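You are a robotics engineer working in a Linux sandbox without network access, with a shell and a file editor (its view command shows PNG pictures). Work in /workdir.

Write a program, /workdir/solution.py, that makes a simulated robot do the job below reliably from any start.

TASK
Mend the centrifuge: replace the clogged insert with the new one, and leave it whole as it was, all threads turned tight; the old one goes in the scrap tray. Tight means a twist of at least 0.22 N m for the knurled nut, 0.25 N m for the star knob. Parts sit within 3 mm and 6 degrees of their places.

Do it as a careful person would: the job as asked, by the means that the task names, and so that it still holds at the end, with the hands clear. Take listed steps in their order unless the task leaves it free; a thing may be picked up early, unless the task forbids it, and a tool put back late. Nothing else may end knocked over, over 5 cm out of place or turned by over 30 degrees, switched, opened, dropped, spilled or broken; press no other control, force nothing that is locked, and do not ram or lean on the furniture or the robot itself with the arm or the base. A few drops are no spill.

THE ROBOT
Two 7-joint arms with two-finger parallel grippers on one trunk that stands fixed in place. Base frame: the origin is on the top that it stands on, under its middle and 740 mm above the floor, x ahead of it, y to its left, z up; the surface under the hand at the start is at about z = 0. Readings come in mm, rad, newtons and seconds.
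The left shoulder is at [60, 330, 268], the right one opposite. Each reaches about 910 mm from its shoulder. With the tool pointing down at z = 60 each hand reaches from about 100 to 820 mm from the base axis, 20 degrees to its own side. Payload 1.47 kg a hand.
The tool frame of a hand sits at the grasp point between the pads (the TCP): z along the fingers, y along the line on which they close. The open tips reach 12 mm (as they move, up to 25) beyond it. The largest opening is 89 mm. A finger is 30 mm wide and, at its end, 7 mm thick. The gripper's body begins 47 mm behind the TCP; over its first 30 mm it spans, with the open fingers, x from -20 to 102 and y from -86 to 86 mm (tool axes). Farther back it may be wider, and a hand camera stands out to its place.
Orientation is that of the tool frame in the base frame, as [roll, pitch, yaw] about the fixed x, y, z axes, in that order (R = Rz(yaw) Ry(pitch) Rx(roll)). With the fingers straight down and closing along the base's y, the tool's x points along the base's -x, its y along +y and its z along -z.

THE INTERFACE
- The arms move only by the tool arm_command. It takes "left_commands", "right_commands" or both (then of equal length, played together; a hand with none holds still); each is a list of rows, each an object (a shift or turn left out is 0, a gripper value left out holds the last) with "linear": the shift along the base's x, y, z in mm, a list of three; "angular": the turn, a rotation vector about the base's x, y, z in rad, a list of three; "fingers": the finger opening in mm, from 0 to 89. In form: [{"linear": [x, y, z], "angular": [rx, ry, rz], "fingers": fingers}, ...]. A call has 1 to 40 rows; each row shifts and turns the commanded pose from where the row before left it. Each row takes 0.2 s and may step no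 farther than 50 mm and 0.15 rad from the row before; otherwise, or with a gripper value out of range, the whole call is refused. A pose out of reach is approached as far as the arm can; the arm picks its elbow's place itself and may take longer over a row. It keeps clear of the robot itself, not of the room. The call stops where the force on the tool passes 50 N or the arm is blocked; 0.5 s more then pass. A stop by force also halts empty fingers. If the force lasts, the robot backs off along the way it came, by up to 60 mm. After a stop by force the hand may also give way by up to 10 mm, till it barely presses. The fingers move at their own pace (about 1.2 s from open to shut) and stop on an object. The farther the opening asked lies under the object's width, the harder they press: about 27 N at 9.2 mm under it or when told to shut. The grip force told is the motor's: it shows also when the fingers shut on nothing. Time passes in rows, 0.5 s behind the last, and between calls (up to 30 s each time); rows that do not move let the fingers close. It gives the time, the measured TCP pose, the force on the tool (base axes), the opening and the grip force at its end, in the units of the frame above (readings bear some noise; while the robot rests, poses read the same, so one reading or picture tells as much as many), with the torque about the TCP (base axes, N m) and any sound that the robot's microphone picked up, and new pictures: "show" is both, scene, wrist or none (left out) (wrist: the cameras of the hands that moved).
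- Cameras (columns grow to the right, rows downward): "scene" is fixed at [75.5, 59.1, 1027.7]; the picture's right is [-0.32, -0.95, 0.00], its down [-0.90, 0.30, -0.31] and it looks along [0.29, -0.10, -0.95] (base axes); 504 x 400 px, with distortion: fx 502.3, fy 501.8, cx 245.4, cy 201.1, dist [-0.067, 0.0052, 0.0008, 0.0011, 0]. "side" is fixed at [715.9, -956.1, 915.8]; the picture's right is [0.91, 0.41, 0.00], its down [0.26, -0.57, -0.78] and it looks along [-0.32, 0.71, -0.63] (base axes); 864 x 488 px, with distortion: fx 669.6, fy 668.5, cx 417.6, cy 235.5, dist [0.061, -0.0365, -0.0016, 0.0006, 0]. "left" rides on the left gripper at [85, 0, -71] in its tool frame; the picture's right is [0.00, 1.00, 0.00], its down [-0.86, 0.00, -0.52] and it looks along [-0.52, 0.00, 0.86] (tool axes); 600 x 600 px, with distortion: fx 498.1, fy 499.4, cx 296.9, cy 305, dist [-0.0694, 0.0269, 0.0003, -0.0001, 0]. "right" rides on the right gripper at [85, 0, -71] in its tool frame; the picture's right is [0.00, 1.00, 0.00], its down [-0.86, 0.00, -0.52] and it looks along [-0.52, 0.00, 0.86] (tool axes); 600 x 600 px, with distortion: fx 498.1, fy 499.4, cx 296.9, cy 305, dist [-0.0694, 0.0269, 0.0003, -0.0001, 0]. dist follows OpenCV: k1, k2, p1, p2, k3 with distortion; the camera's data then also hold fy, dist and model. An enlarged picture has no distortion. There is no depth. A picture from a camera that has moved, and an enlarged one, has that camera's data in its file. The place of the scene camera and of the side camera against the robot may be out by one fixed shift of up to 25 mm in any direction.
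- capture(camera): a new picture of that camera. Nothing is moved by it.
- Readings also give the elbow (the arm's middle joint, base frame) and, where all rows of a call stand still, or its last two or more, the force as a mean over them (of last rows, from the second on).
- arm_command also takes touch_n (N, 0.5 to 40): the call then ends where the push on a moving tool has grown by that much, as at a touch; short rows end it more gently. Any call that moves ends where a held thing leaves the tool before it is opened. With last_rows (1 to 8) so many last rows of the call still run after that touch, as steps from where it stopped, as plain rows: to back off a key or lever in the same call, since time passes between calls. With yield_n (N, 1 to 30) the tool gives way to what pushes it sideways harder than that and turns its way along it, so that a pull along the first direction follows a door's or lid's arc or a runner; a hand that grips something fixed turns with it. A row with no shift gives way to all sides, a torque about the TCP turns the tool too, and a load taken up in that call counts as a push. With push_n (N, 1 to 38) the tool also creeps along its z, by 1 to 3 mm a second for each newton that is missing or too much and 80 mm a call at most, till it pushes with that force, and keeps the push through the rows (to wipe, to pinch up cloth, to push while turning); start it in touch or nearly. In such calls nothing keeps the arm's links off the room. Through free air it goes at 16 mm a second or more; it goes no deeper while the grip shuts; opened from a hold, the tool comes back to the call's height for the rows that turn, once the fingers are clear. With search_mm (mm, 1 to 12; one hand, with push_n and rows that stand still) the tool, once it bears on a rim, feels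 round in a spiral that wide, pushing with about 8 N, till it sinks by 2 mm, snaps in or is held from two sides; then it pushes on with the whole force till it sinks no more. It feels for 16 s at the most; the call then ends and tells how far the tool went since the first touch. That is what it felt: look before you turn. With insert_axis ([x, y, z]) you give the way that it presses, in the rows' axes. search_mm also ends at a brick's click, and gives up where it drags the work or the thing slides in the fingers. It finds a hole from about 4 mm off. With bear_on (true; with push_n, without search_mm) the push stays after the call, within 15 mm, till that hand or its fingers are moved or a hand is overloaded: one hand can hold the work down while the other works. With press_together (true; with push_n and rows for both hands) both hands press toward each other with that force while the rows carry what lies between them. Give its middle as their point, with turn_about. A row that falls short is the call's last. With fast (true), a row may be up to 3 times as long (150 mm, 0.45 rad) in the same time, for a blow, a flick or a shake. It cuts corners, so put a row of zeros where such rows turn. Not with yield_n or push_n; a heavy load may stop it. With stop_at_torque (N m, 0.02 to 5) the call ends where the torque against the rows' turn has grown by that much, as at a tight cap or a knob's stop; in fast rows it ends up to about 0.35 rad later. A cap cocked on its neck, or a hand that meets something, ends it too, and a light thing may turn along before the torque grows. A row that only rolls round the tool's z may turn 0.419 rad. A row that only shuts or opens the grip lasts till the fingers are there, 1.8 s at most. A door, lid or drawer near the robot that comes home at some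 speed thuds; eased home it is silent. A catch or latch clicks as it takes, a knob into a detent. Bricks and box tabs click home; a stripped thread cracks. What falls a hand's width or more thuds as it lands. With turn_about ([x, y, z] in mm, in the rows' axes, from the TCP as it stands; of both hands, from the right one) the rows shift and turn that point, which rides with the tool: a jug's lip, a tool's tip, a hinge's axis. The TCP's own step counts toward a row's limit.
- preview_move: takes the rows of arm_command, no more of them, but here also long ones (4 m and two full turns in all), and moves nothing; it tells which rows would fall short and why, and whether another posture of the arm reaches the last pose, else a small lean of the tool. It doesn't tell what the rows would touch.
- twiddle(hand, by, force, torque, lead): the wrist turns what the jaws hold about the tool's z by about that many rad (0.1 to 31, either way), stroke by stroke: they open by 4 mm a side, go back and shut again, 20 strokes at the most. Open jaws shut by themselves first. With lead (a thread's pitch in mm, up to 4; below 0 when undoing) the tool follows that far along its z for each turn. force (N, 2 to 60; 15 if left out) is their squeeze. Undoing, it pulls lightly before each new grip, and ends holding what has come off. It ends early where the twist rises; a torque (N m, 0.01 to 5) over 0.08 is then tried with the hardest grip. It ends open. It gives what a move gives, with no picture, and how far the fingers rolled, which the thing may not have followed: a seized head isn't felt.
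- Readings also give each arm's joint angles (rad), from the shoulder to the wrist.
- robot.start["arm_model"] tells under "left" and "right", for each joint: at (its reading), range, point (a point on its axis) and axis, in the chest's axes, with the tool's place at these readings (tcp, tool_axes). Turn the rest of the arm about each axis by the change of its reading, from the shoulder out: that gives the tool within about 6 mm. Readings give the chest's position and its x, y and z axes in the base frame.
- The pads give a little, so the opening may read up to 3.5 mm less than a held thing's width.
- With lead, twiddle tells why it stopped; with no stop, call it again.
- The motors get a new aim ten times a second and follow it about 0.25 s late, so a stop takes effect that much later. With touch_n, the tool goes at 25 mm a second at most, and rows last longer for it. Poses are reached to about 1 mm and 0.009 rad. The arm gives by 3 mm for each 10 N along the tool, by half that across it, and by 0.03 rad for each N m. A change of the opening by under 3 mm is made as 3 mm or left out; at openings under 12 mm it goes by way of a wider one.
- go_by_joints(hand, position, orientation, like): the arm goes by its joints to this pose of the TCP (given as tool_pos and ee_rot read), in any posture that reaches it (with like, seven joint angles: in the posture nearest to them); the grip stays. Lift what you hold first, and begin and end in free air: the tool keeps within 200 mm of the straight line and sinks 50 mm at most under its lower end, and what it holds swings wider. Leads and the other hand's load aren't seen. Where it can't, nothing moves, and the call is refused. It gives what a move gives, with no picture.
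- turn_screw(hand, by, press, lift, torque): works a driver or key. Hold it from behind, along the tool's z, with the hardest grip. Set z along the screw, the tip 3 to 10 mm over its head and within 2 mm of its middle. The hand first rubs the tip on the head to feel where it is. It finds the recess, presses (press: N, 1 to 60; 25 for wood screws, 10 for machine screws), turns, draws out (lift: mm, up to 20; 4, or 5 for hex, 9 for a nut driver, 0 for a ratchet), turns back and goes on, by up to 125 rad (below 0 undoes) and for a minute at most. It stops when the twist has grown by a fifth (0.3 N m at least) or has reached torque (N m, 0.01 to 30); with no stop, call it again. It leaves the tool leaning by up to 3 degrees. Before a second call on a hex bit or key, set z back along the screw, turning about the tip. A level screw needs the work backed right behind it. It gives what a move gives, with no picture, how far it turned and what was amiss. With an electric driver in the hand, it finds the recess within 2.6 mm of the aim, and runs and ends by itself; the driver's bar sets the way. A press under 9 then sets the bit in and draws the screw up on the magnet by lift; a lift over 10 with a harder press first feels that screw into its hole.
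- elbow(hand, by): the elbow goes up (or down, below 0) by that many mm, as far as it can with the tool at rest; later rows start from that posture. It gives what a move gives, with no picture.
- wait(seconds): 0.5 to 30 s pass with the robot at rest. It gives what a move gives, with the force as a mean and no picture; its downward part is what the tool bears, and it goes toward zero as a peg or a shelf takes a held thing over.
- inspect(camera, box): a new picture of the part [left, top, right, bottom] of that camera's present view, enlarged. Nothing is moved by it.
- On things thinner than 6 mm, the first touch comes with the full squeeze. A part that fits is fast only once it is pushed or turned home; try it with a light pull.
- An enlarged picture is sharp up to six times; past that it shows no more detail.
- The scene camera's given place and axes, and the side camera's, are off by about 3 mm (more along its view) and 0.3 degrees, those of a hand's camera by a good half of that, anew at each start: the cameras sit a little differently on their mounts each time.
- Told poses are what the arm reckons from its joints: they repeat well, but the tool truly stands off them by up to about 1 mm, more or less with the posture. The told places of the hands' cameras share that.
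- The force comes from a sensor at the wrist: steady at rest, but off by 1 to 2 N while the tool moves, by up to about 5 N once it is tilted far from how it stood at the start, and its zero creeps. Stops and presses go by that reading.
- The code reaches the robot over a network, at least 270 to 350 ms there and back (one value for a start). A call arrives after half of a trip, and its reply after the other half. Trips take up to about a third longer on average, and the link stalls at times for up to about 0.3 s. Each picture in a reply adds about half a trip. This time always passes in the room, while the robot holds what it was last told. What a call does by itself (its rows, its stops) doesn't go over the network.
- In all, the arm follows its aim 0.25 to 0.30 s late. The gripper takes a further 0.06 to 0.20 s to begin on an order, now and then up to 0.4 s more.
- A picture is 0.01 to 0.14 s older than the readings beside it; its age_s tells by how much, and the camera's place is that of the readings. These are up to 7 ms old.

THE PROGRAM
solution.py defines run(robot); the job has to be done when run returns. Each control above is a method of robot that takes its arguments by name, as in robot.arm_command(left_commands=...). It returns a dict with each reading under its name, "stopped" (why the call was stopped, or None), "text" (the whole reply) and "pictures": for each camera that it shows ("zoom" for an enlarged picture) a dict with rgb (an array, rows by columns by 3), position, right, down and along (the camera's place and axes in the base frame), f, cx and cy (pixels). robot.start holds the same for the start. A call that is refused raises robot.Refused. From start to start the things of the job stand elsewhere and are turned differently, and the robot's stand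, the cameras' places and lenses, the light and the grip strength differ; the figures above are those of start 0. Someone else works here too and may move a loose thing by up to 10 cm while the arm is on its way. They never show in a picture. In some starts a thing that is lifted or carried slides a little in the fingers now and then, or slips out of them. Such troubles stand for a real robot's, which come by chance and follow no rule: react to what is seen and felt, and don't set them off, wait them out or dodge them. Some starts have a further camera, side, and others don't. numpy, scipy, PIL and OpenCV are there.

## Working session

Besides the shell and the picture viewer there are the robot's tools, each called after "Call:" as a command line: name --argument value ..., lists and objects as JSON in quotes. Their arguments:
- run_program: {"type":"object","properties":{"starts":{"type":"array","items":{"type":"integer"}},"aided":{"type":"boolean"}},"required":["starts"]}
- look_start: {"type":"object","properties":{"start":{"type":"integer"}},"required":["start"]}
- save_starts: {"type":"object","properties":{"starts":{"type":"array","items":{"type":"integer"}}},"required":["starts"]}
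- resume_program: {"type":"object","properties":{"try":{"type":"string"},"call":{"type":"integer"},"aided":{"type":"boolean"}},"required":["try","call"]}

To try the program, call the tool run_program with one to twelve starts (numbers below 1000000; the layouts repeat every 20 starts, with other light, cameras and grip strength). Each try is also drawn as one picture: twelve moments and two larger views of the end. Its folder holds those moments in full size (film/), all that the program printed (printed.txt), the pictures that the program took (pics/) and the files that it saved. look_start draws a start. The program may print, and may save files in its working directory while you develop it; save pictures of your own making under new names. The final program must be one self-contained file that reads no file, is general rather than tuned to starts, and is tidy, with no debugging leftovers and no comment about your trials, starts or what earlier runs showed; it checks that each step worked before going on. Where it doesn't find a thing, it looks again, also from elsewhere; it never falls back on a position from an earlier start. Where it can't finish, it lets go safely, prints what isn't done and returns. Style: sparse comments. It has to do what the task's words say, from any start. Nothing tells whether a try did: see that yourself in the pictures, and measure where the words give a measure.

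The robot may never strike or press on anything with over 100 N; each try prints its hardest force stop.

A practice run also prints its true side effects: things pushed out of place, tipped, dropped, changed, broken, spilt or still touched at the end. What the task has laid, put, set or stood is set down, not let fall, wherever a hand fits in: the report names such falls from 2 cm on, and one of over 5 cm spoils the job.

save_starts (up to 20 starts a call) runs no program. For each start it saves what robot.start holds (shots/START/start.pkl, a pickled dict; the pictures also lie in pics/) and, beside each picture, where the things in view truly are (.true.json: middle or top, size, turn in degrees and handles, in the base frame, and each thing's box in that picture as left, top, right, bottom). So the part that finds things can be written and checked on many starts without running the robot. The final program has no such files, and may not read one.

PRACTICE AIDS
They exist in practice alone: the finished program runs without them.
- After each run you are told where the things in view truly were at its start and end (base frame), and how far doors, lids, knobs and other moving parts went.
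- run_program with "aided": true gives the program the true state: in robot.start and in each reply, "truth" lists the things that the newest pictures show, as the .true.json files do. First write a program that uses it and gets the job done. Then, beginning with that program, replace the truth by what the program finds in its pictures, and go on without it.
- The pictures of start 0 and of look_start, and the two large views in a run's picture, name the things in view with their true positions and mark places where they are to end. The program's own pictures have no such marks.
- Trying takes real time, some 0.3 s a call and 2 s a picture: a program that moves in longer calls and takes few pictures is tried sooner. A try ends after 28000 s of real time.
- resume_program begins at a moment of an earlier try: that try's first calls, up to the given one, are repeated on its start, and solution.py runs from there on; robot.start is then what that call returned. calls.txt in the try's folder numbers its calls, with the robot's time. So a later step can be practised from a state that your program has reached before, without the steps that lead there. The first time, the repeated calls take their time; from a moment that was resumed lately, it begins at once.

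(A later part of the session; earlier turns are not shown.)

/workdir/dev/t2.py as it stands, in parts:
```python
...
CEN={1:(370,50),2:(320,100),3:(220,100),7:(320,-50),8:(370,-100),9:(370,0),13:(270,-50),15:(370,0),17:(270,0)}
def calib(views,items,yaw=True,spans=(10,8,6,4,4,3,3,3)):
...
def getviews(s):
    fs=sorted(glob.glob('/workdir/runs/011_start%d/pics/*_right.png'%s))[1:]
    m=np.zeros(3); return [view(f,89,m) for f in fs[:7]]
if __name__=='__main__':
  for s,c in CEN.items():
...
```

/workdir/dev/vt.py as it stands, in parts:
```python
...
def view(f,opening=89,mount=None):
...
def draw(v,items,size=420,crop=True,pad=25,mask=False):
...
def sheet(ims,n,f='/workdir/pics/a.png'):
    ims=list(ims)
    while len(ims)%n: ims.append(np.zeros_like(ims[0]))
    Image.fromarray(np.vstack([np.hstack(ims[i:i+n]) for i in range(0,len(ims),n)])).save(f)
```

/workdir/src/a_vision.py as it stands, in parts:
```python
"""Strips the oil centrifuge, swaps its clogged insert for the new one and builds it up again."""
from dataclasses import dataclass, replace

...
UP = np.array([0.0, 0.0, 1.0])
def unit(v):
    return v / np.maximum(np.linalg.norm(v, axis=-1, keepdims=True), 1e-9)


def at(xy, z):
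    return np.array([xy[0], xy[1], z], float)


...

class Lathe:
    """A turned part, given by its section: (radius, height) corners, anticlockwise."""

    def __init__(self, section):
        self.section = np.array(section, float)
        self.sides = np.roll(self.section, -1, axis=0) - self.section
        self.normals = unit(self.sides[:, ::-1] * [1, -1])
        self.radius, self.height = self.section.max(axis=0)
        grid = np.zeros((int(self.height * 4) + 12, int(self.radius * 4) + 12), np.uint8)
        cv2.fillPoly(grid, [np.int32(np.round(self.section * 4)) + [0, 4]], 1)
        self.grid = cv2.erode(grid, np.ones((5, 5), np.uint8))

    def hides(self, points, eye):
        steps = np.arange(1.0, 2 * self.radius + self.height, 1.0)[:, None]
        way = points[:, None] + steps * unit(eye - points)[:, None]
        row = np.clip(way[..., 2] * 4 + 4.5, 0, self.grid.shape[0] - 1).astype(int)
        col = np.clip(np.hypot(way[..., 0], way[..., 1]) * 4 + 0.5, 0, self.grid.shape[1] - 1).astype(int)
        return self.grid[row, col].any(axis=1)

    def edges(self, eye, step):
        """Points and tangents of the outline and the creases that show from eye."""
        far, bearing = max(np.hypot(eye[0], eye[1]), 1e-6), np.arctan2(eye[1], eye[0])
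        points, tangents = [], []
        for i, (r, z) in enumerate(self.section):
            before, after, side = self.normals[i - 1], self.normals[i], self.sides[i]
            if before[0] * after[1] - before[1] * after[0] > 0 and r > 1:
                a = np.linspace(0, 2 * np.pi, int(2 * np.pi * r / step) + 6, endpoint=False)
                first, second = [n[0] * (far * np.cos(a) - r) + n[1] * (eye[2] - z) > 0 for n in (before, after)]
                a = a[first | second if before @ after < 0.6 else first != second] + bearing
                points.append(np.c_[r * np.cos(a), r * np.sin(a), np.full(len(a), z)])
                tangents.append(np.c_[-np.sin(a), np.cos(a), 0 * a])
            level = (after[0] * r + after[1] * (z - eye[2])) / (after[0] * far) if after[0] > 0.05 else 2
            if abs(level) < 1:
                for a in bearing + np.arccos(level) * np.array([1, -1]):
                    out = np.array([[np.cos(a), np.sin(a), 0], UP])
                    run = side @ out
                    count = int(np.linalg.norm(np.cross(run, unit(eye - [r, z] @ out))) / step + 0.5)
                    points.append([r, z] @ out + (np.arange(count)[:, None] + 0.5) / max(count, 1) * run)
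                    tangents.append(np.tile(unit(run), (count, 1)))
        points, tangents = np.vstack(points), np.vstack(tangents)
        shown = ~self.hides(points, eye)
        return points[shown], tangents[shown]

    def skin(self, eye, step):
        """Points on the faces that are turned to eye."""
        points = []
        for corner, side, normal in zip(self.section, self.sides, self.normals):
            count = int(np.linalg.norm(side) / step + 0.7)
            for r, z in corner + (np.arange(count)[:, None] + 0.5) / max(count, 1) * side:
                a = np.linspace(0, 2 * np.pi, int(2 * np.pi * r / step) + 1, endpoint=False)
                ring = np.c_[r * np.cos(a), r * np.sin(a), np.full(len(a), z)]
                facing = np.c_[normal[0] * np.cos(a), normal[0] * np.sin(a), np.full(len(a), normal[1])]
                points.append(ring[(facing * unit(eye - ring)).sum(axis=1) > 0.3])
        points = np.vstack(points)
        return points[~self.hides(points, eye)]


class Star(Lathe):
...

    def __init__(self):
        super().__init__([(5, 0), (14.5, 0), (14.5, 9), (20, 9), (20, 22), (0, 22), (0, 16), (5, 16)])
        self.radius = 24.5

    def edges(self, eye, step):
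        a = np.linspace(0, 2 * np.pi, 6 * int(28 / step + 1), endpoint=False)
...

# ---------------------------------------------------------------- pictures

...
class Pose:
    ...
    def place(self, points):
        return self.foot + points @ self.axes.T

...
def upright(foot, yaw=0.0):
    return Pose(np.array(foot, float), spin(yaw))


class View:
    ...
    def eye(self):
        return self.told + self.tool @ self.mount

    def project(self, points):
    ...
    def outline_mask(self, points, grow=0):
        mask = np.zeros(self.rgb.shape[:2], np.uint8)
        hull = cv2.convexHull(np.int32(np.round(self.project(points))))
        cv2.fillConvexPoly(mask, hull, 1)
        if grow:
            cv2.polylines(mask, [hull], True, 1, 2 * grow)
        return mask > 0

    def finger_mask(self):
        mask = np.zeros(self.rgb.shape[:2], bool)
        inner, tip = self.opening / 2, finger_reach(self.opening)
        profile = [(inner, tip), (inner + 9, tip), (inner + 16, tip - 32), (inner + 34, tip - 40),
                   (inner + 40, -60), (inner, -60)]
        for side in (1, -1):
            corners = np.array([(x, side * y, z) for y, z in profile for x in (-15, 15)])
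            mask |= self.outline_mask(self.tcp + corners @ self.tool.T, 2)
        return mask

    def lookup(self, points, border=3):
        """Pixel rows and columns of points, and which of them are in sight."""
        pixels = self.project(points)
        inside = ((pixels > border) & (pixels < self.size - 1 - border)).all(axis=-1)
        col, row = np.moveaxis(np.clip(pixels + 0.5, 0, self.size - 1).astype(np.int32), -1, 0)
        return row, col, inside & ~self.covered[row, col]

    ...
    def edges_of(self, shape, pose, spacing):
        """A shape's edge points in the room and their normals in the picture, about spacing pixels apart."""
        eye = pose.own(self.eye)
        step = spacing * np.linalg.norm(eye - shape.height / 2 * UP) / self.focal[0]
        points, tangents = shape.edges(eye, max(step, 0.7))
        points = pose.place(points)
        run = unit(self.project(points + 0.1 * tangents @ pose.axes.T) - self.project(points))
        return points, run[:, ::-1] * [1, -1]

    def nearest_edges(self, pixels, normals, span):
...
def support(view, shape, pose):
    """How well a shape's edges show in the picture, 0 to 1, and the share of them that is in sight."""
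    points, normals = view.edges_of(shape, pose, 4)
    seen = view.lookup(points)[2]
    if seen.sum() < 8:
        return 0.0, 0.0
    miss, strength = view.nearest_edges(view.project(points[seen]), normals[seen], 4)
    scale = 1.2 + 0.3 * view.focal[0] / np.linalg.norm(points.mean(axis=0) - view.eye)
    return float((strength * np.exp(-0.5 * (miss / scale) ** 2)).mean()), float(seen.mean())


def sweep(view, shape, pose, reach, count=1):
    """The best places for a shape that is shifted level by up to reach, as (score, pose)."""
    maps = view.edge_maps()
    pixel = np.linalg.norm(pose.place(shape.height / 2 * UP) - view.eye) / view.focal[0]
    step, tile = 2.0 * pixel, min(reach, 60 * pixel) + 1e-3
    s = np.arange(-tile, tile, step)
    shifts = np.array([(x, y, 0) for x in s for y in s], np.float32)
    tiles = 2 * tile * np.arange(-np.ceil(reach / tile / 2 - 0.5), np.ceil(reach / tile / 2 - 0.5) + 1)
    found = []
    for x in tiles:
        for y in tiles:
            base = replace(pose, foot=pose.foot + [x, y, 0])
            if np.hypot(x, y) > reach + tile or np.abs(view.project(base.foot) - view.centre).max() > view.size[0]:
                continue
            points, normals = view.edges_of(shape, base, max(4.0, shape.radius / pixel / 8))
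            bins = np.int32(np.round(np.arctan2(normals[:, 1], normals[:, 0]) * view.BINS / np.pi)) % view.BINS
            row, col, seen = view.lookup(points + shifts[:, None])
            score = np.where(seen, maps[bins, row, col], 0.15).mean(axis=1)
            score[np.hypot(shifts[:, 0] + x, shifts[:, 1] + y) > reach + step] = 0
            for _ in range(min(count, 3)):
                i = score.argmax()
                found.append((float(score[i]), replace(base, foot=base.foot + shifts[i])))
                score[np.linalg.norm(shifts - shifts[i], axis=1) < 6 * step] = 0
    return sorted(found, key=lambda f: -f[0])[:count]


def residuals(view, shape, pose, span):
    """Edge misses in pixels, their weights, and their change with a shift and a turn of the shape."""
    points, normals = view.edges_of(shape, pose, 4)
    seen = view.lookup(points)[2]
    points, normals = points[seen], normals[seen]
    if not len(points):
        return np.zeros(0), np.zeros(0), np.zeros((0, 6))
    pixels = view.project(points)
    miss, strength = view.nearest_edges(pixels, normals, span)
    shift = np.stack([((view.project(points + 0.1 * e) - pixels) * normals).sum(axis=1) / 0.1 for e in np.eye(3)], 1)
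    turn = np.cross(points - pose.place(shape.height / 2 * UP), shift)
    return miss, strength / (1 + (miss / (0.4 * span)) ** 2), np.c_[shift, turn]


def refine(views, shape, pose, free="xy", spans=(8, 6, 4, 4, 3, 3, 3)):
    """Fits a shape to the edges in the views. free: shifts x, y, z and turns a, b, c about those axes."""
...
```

View /workdir/pics/a.png

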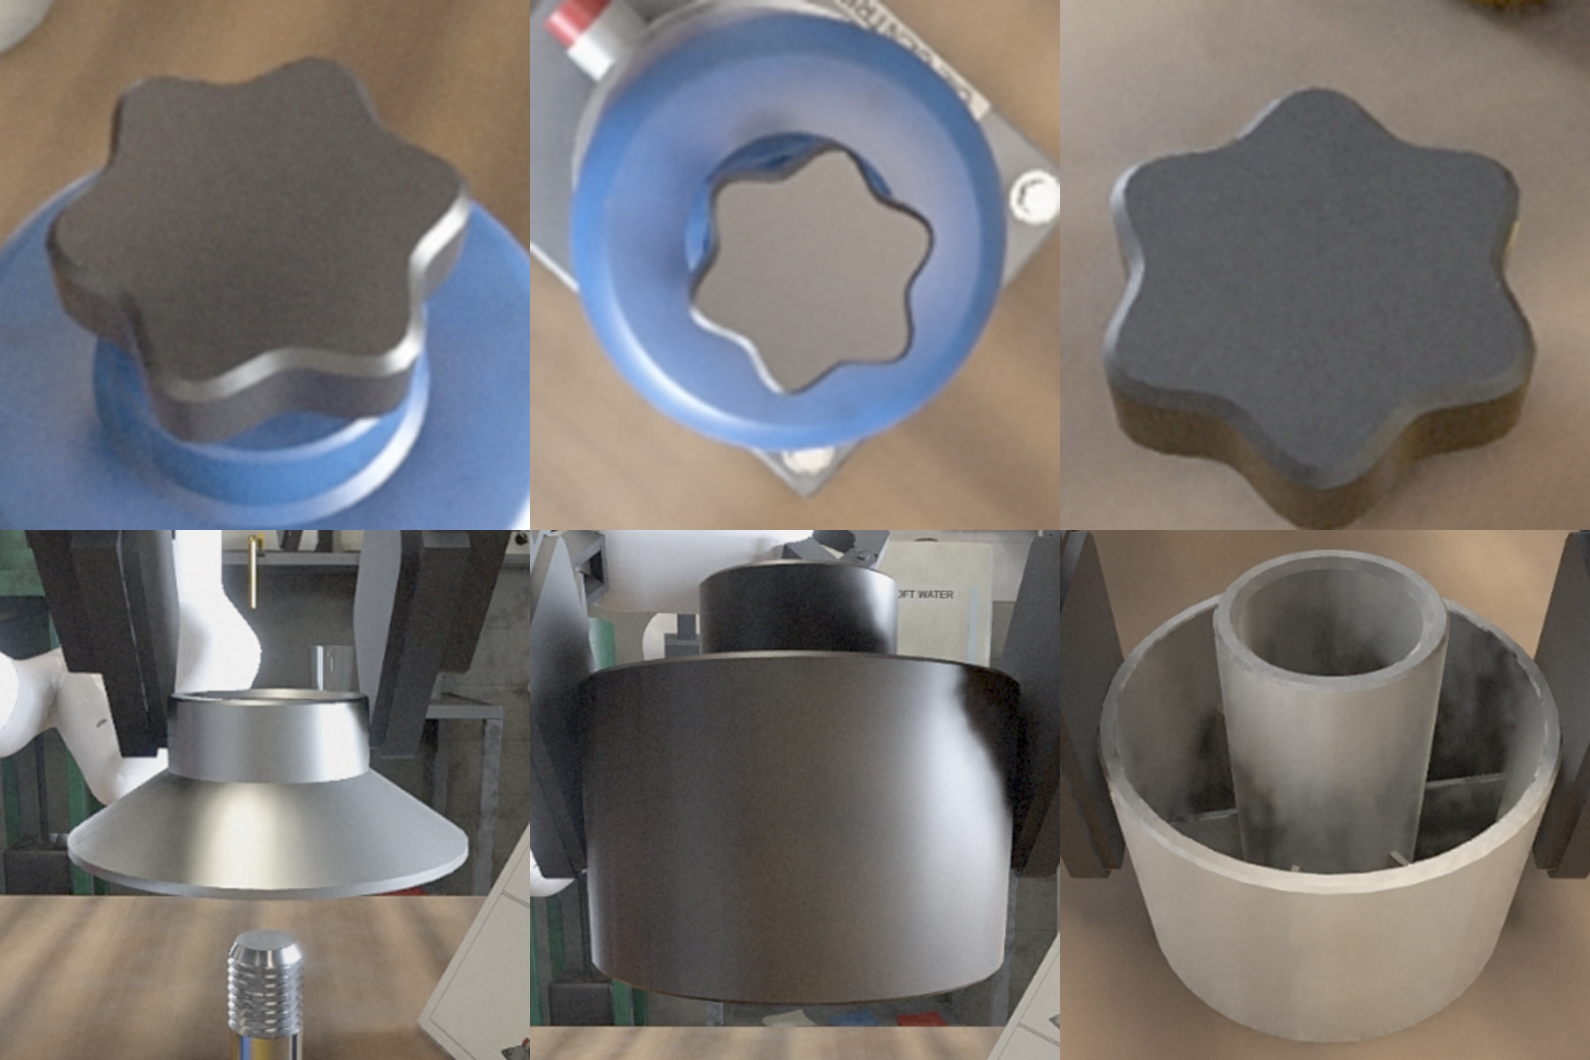

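```bash
cd /workdir/src && python3 - <<'E'
s=open('a_vision.py').read()
a=s.index('class Lathe:'); b=s.index('# ---------------------------------------------------------------- pictures')
new='''class Lathe:
    """A turned part, given by its section: (radius, height) corners, anticlockwise."""

    def __init__(self, corners, chamfer=0.5):
        corners = np.array(corners, float)
        section, self.creases = [], []
        for last, here, following in zip(np.roll(corners, 1, axis=0), corners, np.roll(corners, -1, axis=0)):
            a, b = unit(here - last), unit(following - here)
            if a[0] * b[1] - a[1] * b[0] > 0 and a @ b < 0.5 and here[0] > 1:
                self.creases.append(len(section))
                section += [here - chamfer * a, here + chamfer * b]
            else:
                section.append(here)
        self.section = np.array(section)
        self.sides = np.roll(self.section, -1, axis=0) - self.section
        self.normals = unit(self.sides[:, ::-1] * [1, -1])
        self.radius, self.height = corners.max(axis=0)
        grid = np.zeros((int(self.height * 4) + 12, int(self.radius * 4) + 12), np.uint8)
        cv2.fillPoly(grid, [np.int32(np.round(self.section * 4)) + [0, 4]], 1)
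        self.grid = cv2.erode(grid, np.ones((4, 4), np.uint8))

    def hides(self, points, eye):
        steps = np.arange(1.0, 2 * self.radius + self.height, 1.0)[:, None]
        way = points[:, None] + steps * unit(eye - points)[:, None]
        row = np.clip(way[..., 2] * 4 + 5, 0, self.grid.shape[0] - 1).astype(int)
        col = np.clip(np.hypot(way[..., 0], way[..., 1]) * 4 + 1, 0, self.grid.shape[1] - 1).astype(int)
        return self.grid[row, col].any(axis=1)

    def edges(self, eye, step):
        """Point, tangent and weight, a row for each, along the outline and the creases seen from eye."""
        far, bearing = max(np.hypot(eye[0], eye[1]), 1e-6), np.arctan2(eye[1], eye[0])
        rows = []

        def ring(r, z, normals, keep, weight):
            a = np.linspace(0, 2 * np.pi, int(2 * np.pi * r / step) + 6, endpoint=False)
            a = a[keep(*[n[0] * (far * np.cos(a) - r) + n[1] * (eye[2] - z) > 0 for n in normals])] + bearing
            one = np.ones(len(a))
            rows.append(np.c_[r * np.cos(a), r * np.sin(a), z * one, -np.sin(a), np.cos(a), 0 * one, weight * one])

        for i, (r, z) in enumerate(self.section):
            before, after, side = self.normals[i - 1], self.normals[i], self.sides[i]
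            if before[0] * after[1] - before[1] * after[0] > 0 and r > 1:
                ring(r, z, (before, after), np.not_equal, 1.0)
            if i in self.creases:
                ring(*(self.section[i] + side / 2), (before, self.normals[(i + 1) % len(self.normals)]),
                     np.logical_and, 0.4)
            level = (after[0] * r + after[1] * (z - eye[2])) / (after[0] * far) if after[0] > 0.05 else 2
            for a in (bearing + np.arccos(level), bearing - np.arccos(level)) if abs(level) < 1 else ():
                plane = np.array([[np.cos(a), np.sin(a), 0], UP])
                start, run = [r, z] @ plane, side @ plane
                count = int(np.linalg.norm(np.cross(run, unit(eye - start))) / step + 0.5)
                share = (np.arange(count)[:, None] + 0.5) / max(count, 1)
                rows.append(np.c_[start + share * run, np.tile(unit(run), (count, 1)), np.ones(count)])
        rows = np.vstack(rows)
        return rows[~self.hides(rows[:, :3], eye)]

    def skin(self, eye, step):
        """Points on the faces that are turned to eye."""
        points = []
        for corner, side, normal in zip(self.section, self.sides, self.normals):
            count = int(np.linalg.norm(side) / step + 0.7)
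            for r, z in corner + (np.arange(count)[:, None] + 0.5) / max(count, 1) * side:
                a = np.linspace(0, 2 * np.pi, int(2 * np.pi * r / step) + 1, endpoint=False)
                ring = np.c_[r * np.cos(a), r * np.sin(a), np.full(len(a), z)]
                facing = np.c_[normal[0] * np.cos(a), normal[0] * np.sin(a), np.full(len(a), normal[1])]
                points.append(ring[(facing * unit(eye - ring)).sum(axis=1) > 0.3])
        points = np.vstack(points)
        return points[~self.hides(points, eye)]


class Star(Lathe):
    """The knob: six chamfered lobes on a hub."""

    def __init__(self, mean=22.3, lobe=2.2, sharp=0.0, low=9.0, high=22.0, chamfer=1.3, hub=14.5):
        super().__init__([(5, 0), (hub, 0), (hub, low), (mean - 1, low), (mean - 1, high), (0, high), (0, 16), (5, 16)])
        self.radius, self.hub = mean + lobe, hub
        self.outline = lambda a: mean + lobe * np.cos(6 * a) + sharp * np.cos(12 * a)
        self.profile = [(-chamfer, low), (0, low + chamfer), (0, high - chamfer), (-chamfer, high)]

    def edges(self, eye, step):
        a = np.linspace(0, 2 * np.pi, 6 * int(28 / step + 1), endpoint=False)
        rim = self.outline(a)[:, None] * np.c_[np.cos(a), np.sin(a), 0 * a]
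        along = unit(np.roll(rim, -1, axis=0) - np.roll(rim, 1, axis=0))
        out = np.cross(along, UP)
        rings = [rim + inset * out + z * UP for inset, z in self.profile]
        faces = [-UP, out - UP, out, out + UP, UP]

        def facing(k, ring):
            return (faces[k] * (eye - ring)).sum(axis=1) > 0

        rows = super().edges(eye, step)
        rows = [rows[np.hypot(rows[:, 0], rows[:, 1]) < self.hub + 0.1]]
        for k, ring in enumerate(rings):
            rows.append(np.c_[ring, along, np.ones(len(a))][facing(k, ring) != facing(k + 1, ring)])
        for k in (0, 2):
            ring = (rings[k] + rings[k + 1]) / 2
            rows.append(np.c_[ring, along, np.full(len(a), 0.15)][facing(k, ring) & facing(k + 2, ring)])
        rows = np.vstack(rows)
        return rows[~self.hides(rows[:, :3], eye)]


class Tray:
    half, height, floor = 75.0, 30.0, 4.0
    radius = half * 2 ** 0.5

    def edges(self, eye, step):
        s = np.arange(-self.half + step, self.half - step / 2, 2 * step)
        one, rows = np.ones(len(s)), []
        for turn in map(spin, (0, 90, 180, 270)):
            outside = eye @ turn[:, 0] > self.half
            for x, z in ((self.half, 0 if outside else self.height), (self.half - 2, self.height)):
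                rows.append(np.c_[np.c_[x * one, s, z * one] @ turn.T, one[:, None] * turn[:, 1], one])
        return np.vstack(rows)


KNOB = Star()
COVER = Lathe([(46, 0), (48, 0), (48, 108), (47.2, 113), (44.8, 118), (40.5, 122), (23, 125), (21, 127),
               (21, 141), (6.5, 141), (6.5, 120), (38, 117), (46, 105)])
COLLAR = Lathe([(7.2, 0), (14.5, 0), (14.5, 12), (7.2, 12)])
NUT = Lathe([(11, 0), (18.5, 0), (18.5, 13), (11, 13)])
BOWL = Lathe([(34.5, 0), (36.5, 0), (36.5, 62), (35.5, 67), (32.5, 71.5), (28, 74), (20, 75), (18, 77),
              (18, 84), (11.5, 84), (11.5, 70), (28, 70), (34.5, 61)])
CONE = Lathe([(28, 0), (30, 0), (30, 1.2), (15, 12), (15, 22), (12, 22), (12, 11)], 0.2)
INSERT = Lathe([(11.5, 0), (32, 0), (32, 40), (30, 40), (30, 3), (14.2, 3), (14.2, 54), (11.5, 54)])
SPINDLE = Lathe([(0, 40), (10.7, 40), (10.7, 133), (9.7, 135), (6, 135), (6, 183), (4.8, 185), (0, 185)])
TRAY = Tray()


'''
s=s[:a]+new+s[b:]
s=s.replace('''        points, tangents = shape.edges(eye, max(step, 0.7))
        points = pose.place(points)
        run = unit(self.project(points + 0.1 * tangents @ pose.axes.T) - self.project(points))
        return points, run[:, ::-1] * [1, -1]
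''','''        rows = shape.edges(eye, max(step, 0.7))
        points = pose.place(rows[:, :3])
        run = unit(self.project(points + 0.1 * rows[:, 3:6] @ pose.axes.T) - self.project(points))
        return points, run[:, ::-1] * [1, -1], rows[:, 6]
''')
s=s.replace('''"""A shape's edge points in the room and their normals in the picture, about spacing pixels apart."""''','''"""A shape's edge points, about spacing pixels apart, their normals in the picture and weights."""''')
s=s.replace('''    points, normals = view.edges_of(shape, pose, 4)
    seen = view.lookup(points)[2]
    if seen''','''    points, normals, _ = view.edges_of(shape, pose, 4)
    seen = view.lookup(points)[2]
    if seen''')
s=s.replace("points, normals = view.edges_of(shape, base","points, normals, _ = view.edges_of(shape, base")
s=s.replace('''    points, normals = view.edges_of(shape, pose, 4)
    seen = view.lookup(points)[2]
    points, normals = points[seen], normals[seen]''','''    points, normals, weights = view.edges_of(shape, pose, 4)
    seen = view.lookup(points)[2]
    points, normals, weights = points[seen], normals[seen], weights[seen]''')
s=s.replace("return miss, strength / (1","return miss, weights * strength / (1")
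s=s.replace('''        profile = [(inner, tip), (inner + 9, tip), (inner + 16, tip - 32), (inner + 34, tip - 40),
                   (inner + 40, -60), (inner, -60)]
        for side in (1, -1):
            corners = np.array([(x, side * y, z) for y, z in profile for x in (-15, 15)])
            mask |= self.outline_mask(self.tcp + corners @ self.tool.T, 2)
''','''        for width, end in ((7, tip), (13, tip - 12), (40, tip - 42)):
            for side in (1, -1):
                corners = np.array([(x, side * y, z) for x in (-15, 15) for y in (inner, inner + width)
                                    for z in (end, -45)])
                mask |= self.outline_mask(self.tcp + corners @ self.tool.T, 2)
''')
open('a_vision.py','w').write(s)
E
cd ../dev; cat > t4.py <<'E'
from vt import *
from t2 import *
# joint fit of shape parameters + mounts by Gauss-Newton with numeric shape derivatives (nearest-edge residual field)
def cost(v,s,p,span=3):
    miss,wt,ch=residuals(v,s,p,span)
    return miss,wt
def shape_step(make,par,cases,span,free,eps=0.15,extra=None):
    """cases: (view, pose, freecols). Returns update of the shape parameters with poses eliminated."""
    s=make(par); alt=[make(par+eps*np.eye(len(par))[k]) for k in range(len(par))]
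    H=np.eye(len(par))*3; g=np.zeros(len(par))
    from scipy.spatial import cKDTree
    for views,pose,cols in cases:
        A=[];B=[];b=[];w=[]
        for v in views:
            P,N,_=v.edges_of(s,pose,4); seen=v.lookup(P)[2]; P=P[seen];N=N[seen]; px=v.project(P)
            miss,wt,ch=residuals(v,s,pose,span)
            J=[]
            for a in alt:
                Q=v.edges_of(a,pose,1)[0]; i=cKDTree(Q).query(P)[1]; J.append(np.clip(((v.project(Q[i])-px)*N).sum(1)/eps,-6,6))
            A.append(np.array(J).T);B.append(ch[:,['xyzabc'.index(k) for k in cols]]);b.append(miss);w.append(wt)
        A=np.vstack(A);B=np.vstack(B);b=np.concatenate(b);w=np.concatenate(w)
        if B.shape[1]:
            K=np.linalg.solve(B.T@(B*w[:,None])+np.eye(B.shape[1]),(B*w[:,None]).T); A=A-B@(K@A); b=b-B@(K@b)
        H+=A.T@(A*w[:,None]); g+=A.T@(w*b)
    return np.linalg.solve(H,g)*free
if __name__=='__main__':
    VS={s:getviews(s) for s in CEN}
    mk=lambda p:Star(*p); kp=np.array([22.3,2.2,0,9,22,1.3,14.5])
    mc=lambda p:Lathe([(46,0),(p[0],0),(p[0],p[1]),(p[0]-0.8,p[2]),(p[0]-3.2,p[3]),(p[0]-7.5,p[4]),(23,125),(p[5],127),(p[5],141),(6.5,141),(6.5,120),(38,117),(46,105)])
    cp=np.array([48,108,113,118,122,21.])
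    for it in range(6):
        K,Cv=mk(kp),mc(cp); res={}
        for s,c in CEN.items():
            vs=VS[s]; res[s]=calib(vs[3:7]+[vs[1]],[(K,upright((*c,169),-90)),(Cv,upright((*c,28)))],spans=(10,6,4,3,3))
        mean=np.mean([r[0] for r in res.values()],0)
        for s in CEN: VS[s][0].mount[2]-=mean[2]
        kp+=shape_step(mk,kp,[(VS[s][3:7]+[VS[s][1]],upright((*res[s][1],169),res[s][2]),'xyc') for s in CEN],3,np.array([1,1,1,1,0,1,0]))
        cp+=shape_step(mc,cp,[(VS[s][3:7]+VS[s][1:3],upright((*res[s][1],28)),'xy') for s in CEN],3,np.array([1,1,1,1,1,1]))
        print(np.round(mean,2),np.round(kp,2),np.round(cp,2))
    for s,c in CEN.items():
        vs=VS[s]
        for items in ([(K,upright((*c,169),-90))],[(Cv,upright((*c,28),-90))],[(K,upright((*c,169),-90)),(Cv,upright((*c,28)))]):
            m,xy,ang=calib(vs[3:6]+[vs[1]],items)
            print(s,np.round(m,2),np.round(xy-c,2),end=' | ')
        print()
E
time python3 t4.py
```

```text
[-0.28  0.06  0.35] [2.208e+01 2.330e+00 1.000e-02 9.650e+00 2.200e+01 5.300e-01 1.450e+01] [ 47.94 110.36 114.68 118.48 120.67  21.08]
[-0.21  0.05 -0.5 ] [2.197e+01 2.390e+00 2.000e-02 9.780e+00 2.200e+01 1.600e-01 1.450e+01] [ 47.95 111.29 114.78 118.48 120.06  21.14]
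[-0.15  0.04 -0.73] [ 2.192e+01  2.410e+00  1.000e-02  9.830e+00  2.200e+01 -1.300e-01
  1.450e+01] [ 47.96 111.66 114.72 118.48 119.54  21.19]
[-0.08  0.04 -0.9 ] [ 2.19e+01  2.40e+00  2.00e-02  9.79e+00  2.20e+01 -2.90e-01  1.45e+01] [ 47.98 111.86 114.62 118.44 119.16  21.24]
[-0.02  0.04 -1.02] [ 2.189e+01  2.400e+00  1.000e-02  9.680e+00  2.200e+01 -3.500e-01
  1.450e+01] [ 48.01 111.98 114.51 118.37 118.79  21.28]
[ 0.03  0.04 -1.08] [ 2.187e+01  2.400e+00  1.000e-02  9.620e+00  2.200e+01 -4.500e-01
  1.450e+01] [ 48.04 111.97 114.38 118.29 118.48  21.33]
1 [ 2.63 -0.24 -3.52] [-0.32 -0.4 ] | 1 [ 1.4  -0.28 -0.9 ] [-0.21 -0.48] | 1 [ 1.55 -0.26 -1.84] [-0.28 -0.47] | 
2 [-0.98  1.09 -1.34] [1.37 0.4 ] | 2 [-2.1   1.31  1.3 ] [1.82 0.43] | 2 [-1.96  1.18  0.18] [1.57 0.42] | 
3 [ 1.17  0.23 -3.68] [-0.07  0.46] | 3 [ 0.1   0.38 -1.34] [-0.01  0.45] | 3 [ 0.24  0.31 -2.09] [-0.04  0.44] | 
7 [ 2.01  1.11 -2.19] [0.05 0.06] | 7 [0.89 1.12 0.42] [ 0.2  -0.28] | 7 [ 1.01  1.1  -0.48] [ 0.11 -0.18] | 
8 [ 0.82 -0.45 -4.77] [0.42 0.39] | 8 [-0.08 -0.42 -2.37] [0.69 0.3 ] | 8 [ 0.04 -0.44 -3.35] [0.56 0.34] | 
9 [ 0.41 -1.1  -1.44] [0.27 0.37] | 9 [-0.67 -0.99  0.88] [0.29 0.48] | 9 [-0.55 -1.03 -0.02] [0.26 0.46] | 
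13 [ 1.3  -0.92 -2.82] [0.75 0.22] | 13 [ 0.64 -0.76 -0.41] [0.85 0.  ] | 13 [ 0.71 -0.85 -1.53] [0.79 0.12] | 
15 [-0.6  -1.36 -1.6 ] [0.52 0.64] | 15 [-1.64 -1.32  1.03] [0.72 0.66] | 15 [-1.5  -1.29  0.02] [0.65 0.65] | 
17 [ 0.64  1.62 -1.38] [0.04 0.33] | 17 [-0.19  1.64  1.04] [0.3  0.16] | 17 [-0.04  1.58 -0.14] [0.12 0.23] | 
real	0m47.530s
user	0m46.629s
sys	0m0.844s
```

```bash
cd /workdir/dev; cat > t5.py <<'E'
from t4 import *
import pickle
Cv=Lathe([(46,0),(48,0),(48,112),(47.2,114.5),(44.8,118.3),(40.5,119.5),(23,125),(21.2,127),(21.2,141),(6.5,141),(6.5,120),(38,117),(46,105)])
VS={s:getviews(s) for s in CEN}; res={}
for s,c in CEN.items():
    vs=VS[s]; res[s]=calib(vs[3:7]+[vs[1]],[(Cv,upright((*c,28)))],spans=(10,6,4,3,3)); print(s,np.round(res[s][0],2),np.round(res[s][1]-c,2))
mk=lambda p:Star(*p); kp=np.array([22.1,2.3,0,9,21,1.0,14.5])
for it in range(6):
    kp+=shape_step(mk,kp,[(VS[s][3:7]+[VS[s][1]],upright((*res[s][1],169),-90),'') for s in CEN],4,np.array([1,1,1,1,1,0,0])); print(np.round(kp,2))
K=mk(kp)
ims=[draw(VS[s][k],[(K,upright((*res[s][1],169),-90))],400) for s,k in((1,3),(7,4),(8,5),(9,1))]
ims+=[draw(VS[s][k],[(Cv,upright((*res[s][1],28),-90))],400) for s,k in((1,3),(7,2))]
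for f in('005_start0/pics/029_zoom.png','005_start0/pics/041_zoom.png'):
    ims.append(cv2.resize(np.uint8(255*(np.array(Image.open('/workdir/runs/'+f).convert('RGB'))/255)**0.6)[::-1,::-1],(400,400)))
sheet(ims,4)
E
python3 t5.py
```

```text
1 [ 1.35 -0.24 -0.84] [-0.17 -0.51]
2 [-1.4   1.14  1.12] [1.34 0.16]
3 [ 0.06  0.4  -1.2 ] [0.   0.44]
7 [0.9  1.17 0.42] [ 0.2  -0.36]
8 [-0.09 -0.38 -2.24] [0.66 0.26]
9 [-0.74 -0.98  0.94] [0.27 0.46]
13 [ 0.69 -0.73 -0.4 ] [ 0.88 -0.04]
15 [-1.67 -1.32  1.16] [0.69 0.67]
17 [-0.15  1.65  1.05] [0.34 0.12]
[2.209e+01 2.360e+00 1.000e-02 9.080e+00 2.112e+01 1.000e+00 1.450e+01]
[2.207e+01 2.390e+00 2.000e-02 9.190e+00 2.108e+01 1.000e+00 1.450e+01]
[2.209e+01 2.400e+00 2.000e-02 9.130e+00 2.118e+01 1.000e+00 1.450e+01]
[2.209e+01 2.400e+00 2.000e-02 9.150e+00 2.118e+01 1.000e+00 1.450e+01]
[2.209e+01 2.410e+00 2.000e-02 9.140e+00 2.118e+01 1.000e+00 1.450e+01]
[2.209e+01 2.400e+00 2.000e-02 9.150e+00 2.119e+01 1.000e+00 1.450e+01]
```

View /workdir/pics/a.png

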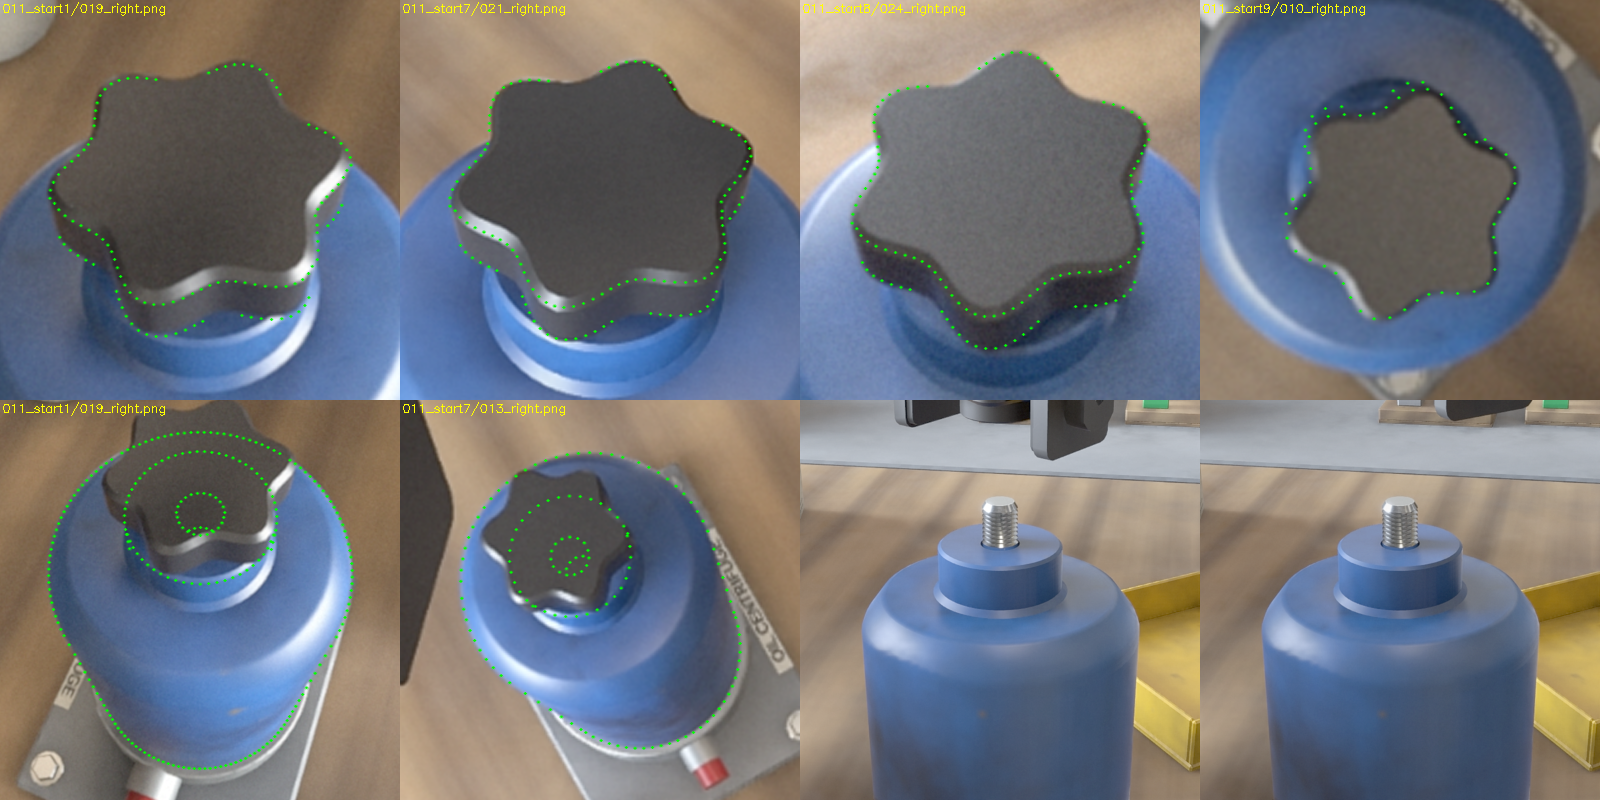

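```bash
cd /workdir/src && python3 - <<'E'
s=open('a_vision.py').read()
s=s.replace('''    def __init__(self, mean=22.3, lobe=2.2, sharp=0.0, low=9.0, high=22.0, chamfer=1.3, hub=14.5):
        super().__init__([(5, 0), (hub, 0), (hub, low), (mean - 1, low), (mean - 1, high), (0, high), (0, 16), (5, 16)])
        self.radius, self.hub = mean + lobe, hub
        self.outline = lambda a: mean + lobe * np.cos(6 * a) + sharp * np.cos(12 * a)
        self.profile = [(-chamfer, low), (0, low + chamfer), (0, high - chamfer), (-chamfer, high)]
''','''    def __init__(self):
        super().__init__([(5, 0), (14.5, 0), (14.5, 9), (22, 9), (22, 22), (0, 22), (0, 16), (5, 16)])
        self.radius = 24.5
        self.profile = [(-1.0, 9.1), (0, 10.1), (0, 20.3), (-1.7, 21.9)]
''')
s=s.replace("rim = self.outline(a)[:, None]","rim = (22.1 + 2.4 * np.cos(6 * a))[:, None]")
s=s.replace("< self.hub + 0.1]]","< 15]]")
s=s.replace('''[facing(k, ring) & facing(k + 2, ring)])
        rows = np.vstack(rows)
        return rows[~self.hides(rows[:, :3], eye)]''','''[facing(k, ring) & facing(k + 2, ring)])
        return np.vstack(rows)''')
s=s.replace('''COVER = Lathe([(46, 0), (48, 0), (48, 108), (47.2, 113), (44.8, 118), (40.5, 122), (23, 125), (21, 127),
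               (21, 141), (6.5, 141), (6.5, 120), (38, 117), (46, 105)])''','''COVER = Lathe([(46, 0), (48, 0), (48, 111.5), (47.2, 114.3), (44.8, 118), (40.5, 122), (23, 124), (21, 126),
               (21, 141), (6.5, 141), (6.5, 120), (38, 117), (46, 105)])''')
s=s.replace("from dataclasses import","import copy\nfrom dataclasses import")
s=s.replace('''    def finger_mask(self):''','''    def without(self, shape, pose):
        """The same view with a thing in the foreground blanked out."""
        other = copy.copy(self)
        other.covered = self.covered | self.outline_mask(self.edges_of(shape, pose, 6)[0], 4)
        return other

    def finger_mask(self):''')
open('a_vision.py','w').write(s)
E
cd ../dev; cat > t6.py <<'E'
from t4 import *
np.set_printoptions(suppress=True,linewidth=200)
def calib2(views,c,yaw=-90):
    m=views[0].mount; m[:]=0; xy=np.array(c,float); ang=yaw
    for span in (12,8,6,4,4,3,3,3):
        rows=[];b=[];w=[]
        for v in views:
            k=upright(at(xy,169),ang)
            for u,s,p in((v,KNOB,k),(v.without(KNOB,k),COVER,upright(at(xy,28)))):
                miss,wt,ch=residuals(u,s,p,span)
                rows.append(np.c_[-ch[:,:3]@v.tool,ch[:,:2],ch[:,5]*(s is KNOB)]);b.append(miss);w.append(wt)
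        A=np.vstack(rows);b=np.concatenate(b);w=np.concatenate(w)
        d=np.linalg.solve(A.T@(A*w[:,None])+np.diag([2,2,2,1,1,400]),A.T@(w*b))
        m+=d[:3]; xy+=d[3:5]; ang+=np.degrees(d[5])
    return m.copy(),xy,ang
if __name__=='__main__':
  for s,c in CEN.items():
    vs=getviews(s); m,xy,a=calib2(vs[3:6],c); m2,xy2,a=calib2(vs[3:6]+[vs[1]],c)
    print(s,np.round(m,2),np.round(xy-c,2),np.round(m2,2),np.round(xy2-c,2),[np.round(refine([v],KNOB,upright((*xy2,169),a),'xyc').foot[:2]-xy2,2) for v in vs[3:6]])
  m=np.zeros(3); vs=[view(f,89,m) for f in sorted(glob.glob('/workdir/runs/003_start0/pics/0[01][1-9]_right.png'))]
  print([(np.round(v.tcp),np.round(v.tool[:,0],1)) for v in vs]); print(calib2(vs,(370,-50)))
E
python3 t6.py
```

```text
1 [ 1.44 -0.25 -0.53] [-0.29 -0.46] [ 1.4  -0.25 -0.53] [-0.27 -0.44] [array([-0.19,  0.17]), array([-0.04,  0.04]), array([-0.07, -0.11])]
2 [-2.11  1.21  1.61] [1.62 0.39] [-2.18  1.22  1.66] [1.63 0.43] [array([-0.49, -0.05]), array([-0.13, -0.12]), array([-0.24,  0.03])]
3 [ 0.12  0.31 -0.95] [-0.05  0.43] [ 0.08  0.3  -0.96] [-0.02  0.45] [array([-0.2 , -0.14]), array([-0.02, -0.04]), array([0.15, 0.03])]
7 [0.86 1.13 0.69] [ 0.12 -0.08] [0.88 1.11 0.67] [ 0.12 -0.1 ] [array([-0.16,  0.26]), array([0.02, 0.21]), array([-0.13,  0.05])]
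8 [-0.1  -0.44 -2.14] [0.55 0.31] [-0.13 -0.43 -2.12] [0.57 0.33] [array([-0.1 ,  0.13]), array([-0.09, -0.06]), array([-0.19, -0.01])]
9 [-0.62 -1.04  1.32] [0.26 0.41] [-0.67 -1.03  1.35] [0.27 0.43] [array([-0.12,  0.01]), array([-0.04, -0.13]), array([ 0.04, -0.06])]
13 [ 0.48 -0.8  -0.35] [0.86 0.11] [ 0.49 -0.79 -0.35] [0.85 0.12] [array([-0.26, -0.05]), array([0.12, 0.23]), array([-0.02,  0.12])]
15 [-1.63 -1.33  1.33] [0.65 0.65] [-1.66 -1.33  1.34] [0.67 0.67] [array([-0.01,  0.17]), array([ 0.01, -0.07]), array([-0.4 , -0.13])]
17 [-0.24  1.64  1.1 ] [0.15 0.21] [-0.27  1.62  1.1 ] [0.19 0.22] [array([-0.28, -0.08]), array([-0.15,  0.29]), array([0.05, 0.01])]
[(array([370., -49., 300.]), array([-0.5, -0.9, -0. ])), (array([369., -50., 241.]), array([-0.5, -0.9, -0. ])), (array([370., -49., 186.]), array([-0.5, -0.9, -0. ])), (array([370., -49., 189.]), array([-0.5, -0.9,  0. ]))]
(array([3.39790541, 3.40172173, 0.26837093]), array([366.73469832, -49.61693824]), np.float64(-89.84598361507508))
```

```bash
cd /workdir/dev; cat > t7.py <<'E'
from t6 import *
m=np.zeros(3); C=(370.2,-49.8)
vs=[view(f,89,m) for f in sorted(glob.glob('/workdir/runs/003_start0/pics/0[01][1-9]_right.png'))]
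for span in (12,8,6,4,4,3,3):
    A=[];b=[];w=[]
    for v in vs[:2]+vs[3:]:
        k=upright(at(C,169),-90)
        for u,s,p in((v,KNOB,k),(v.without(KNOB,k),COVER,upright(at(C,28)))):
            miss,wt,ch=residuals(u,s,p,span); A.append(-ch[:,:3]@v.tool);b.append(miss);w.append(wt)
    A=np.vstack(A);b=np.concatenate(b);w=np.concatenate(w); m+=np.linalg.solve(A.T@(A*w[:,None]),A.T@(w*b))
print('mount',m)
def fitpart(make,par,free,cases,its=5):
    par=np.array(par,float); cs=[]
    for f,w,p,cols in cases:
        v=view(f.replace('/','_start0/pics/')+'_right.png',w,m); s=make(par)
        q=sweep(v,s,upright(p),14 if p[2]==0 else 5)[0][1]; cs.append([[v],refine([v],s,q,cols or 'xy'),cols,p])
    for it in range(its):
        par+=shape_step(make,par,[c[:3] for c in cs],5 if it<2 else 3,np.array(free))
        for c in cs: c[1]=refine(c[0],make(par),c[1],c[2],(5,4,3,3))
    print(np.round(par,2))
    for c in cs: print('  ',c[0][0].name,np.round(c[1].foot-c[3],2),'%.2f'%c[1].support)
    return [draw(c[0][0],[(make(par),c[1])],320) for c in cs]
ims=fitpart(lambda p:Lathe([(28,0),(30,0),(30,p[0]),(p[1],p[2]),(p[1],p[3]),(p[4],p[3]),(p[4],11)],0.3),[1.2,15,12,22,12],[1,1,1,1,1],
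 [('009/178',89,(*C,85),'xyz'),('009/183',55,(*C,85),'xyz'),('009/187',30,(*C,85),'xyz'),('009/189',30,(*C,200),'xyz'),('009/226',55,(455,-60,0),'xyz')])
ims+=fitpart(lambda p:Lathe([(11.5,0),(32,0),(32,p[0]),(p[1],p[0]),(p[1],3),(p[2],3),(p[2],p[3]),(p[4],p[3])],0.5),[40,30,14.2,54,11.5],[1,0,1,1,0],
 [('009/200',89,(*C,40),'xyz'),('009/202',89,(*C,40),'xyz'),('009/204',64,(*C,40),'xyz'),('009/206',64,(*C,205),'xyz'),('009/222',64,(*C,42),'xyz')])
ims+=fitpart(lambda p:Lathe([(34.5,0),(36.5,0),(36.5,p[0]),(35.5,p[1]),(32.5,p[2]),(28,p[3]),(20,75),(p[4],77),(p[4],84),(p[5],84),(p[5],70),(28,70),(33.5,61)]),[62,67,71.5,74,18,11.5],[1,1,1,0,1,1],
 [('007/156',89,(*C,38),'xyz'),('007/160',36,(*C,38),'xyz'),('009/241',89,(231,10,0),'xyz'),('009/247',36,(*C,199),'xyz'),('008/190',89,(231,10,0),'xyz')])
fitpart(lambda p:Lathe([(p[0],0),(p[1],0),(p[1],p[2]),(p[0],p[2])]),[7.2,14.5,12],[1,0,1],[('006/062',89,(*C,135),'xyz'),('006/068',29,(*C,135),'xyz'),('010/333',89,(500,-171,0),'xyz'),('010/338',29,(*C,197),'xyz')])
fitpart(lambda p:Lathe([(p[0],0),(p[1],0),(p[1],p[2]),(p[0],p[2])]),[11,18.5,13],[1,0,1],[('006/081',89,(*C,122),'xyz'),('009/254',89,(480,-260,0),'xyz'),('009/259',37,(*C,214),'xyz')])
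sheet(ims,5)
E
python3 t7.py
```

```text
mount [ 1.94007427  0.37700164 -0.16184113]
[ 1.65 14.94 11.59 22.09 12.51]
   009_start0/178_right.png [ 0.13 -0.23  0.11] 0.81
   009_start0/183_right.png [-0.09  0.33  0.56] 0.79
   009_start0/187_right.png [ 0.3   1.   -0.06] 0.81
   009_start0/189_right.png [-0.07  0.59  0.7 ] 0.93
   009_start0/226_right.png [ -3.69 -12.53  -1.59] 0.57
[40.25 30.   14.46 54.11 11.5 ]
   009_start0/200_right.png [0.2  0.2  0.42] 0.88
   009_start0/202_right.png [0.17 0.74 0.21] 0.93
   009_start0/204_right.png [-0.06  0.67  0.21] 0.94
   009_start0/206_right.png [0.03 0.94 0.08] 0.94
   009_start0/222_right.png [ 0.07  0.6  -1.72] 0.95
[62.55 65.04 69.59 74.   17.86 11.18]
   007_start0/156_right.png [ 0.21 -0.13 -0.32] 0.74
   007_start0/160_right.png [ 0.21 -0.54  0.13] 0.78
   009_start0/241_right.png [-0.38 -0.14 -0.54] 0.82
   009_start0/247_right.png [-0.28 -1.11 -0.38] 0.91
   008_start0/190_right.png [-0.56  0.94 -0.12] 0.85
[ 6.93 14.5  12.48]
   006_start0/062_right.png [-0.1  -0.21  0.26] 0.84
   006_start0/068_right.png [ 0.27  0.72 -0.68] 0.81
   010_start0/333_right.png [ 0.73  0.24 -0.26] 0.89
   010_start0/338_right.png [ 0.01 -2.19  0.17] 0.98
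[11.09 18.5  12.94]
   006_start0/081_right.png [-0.41 -0.59  1.29] 0.81
   009_start0/254_right.png [-1.25 -0.17  2.63] 0.89
   009_start0/259_right.png [-1.36 -0.5   1.55] 0.95
```

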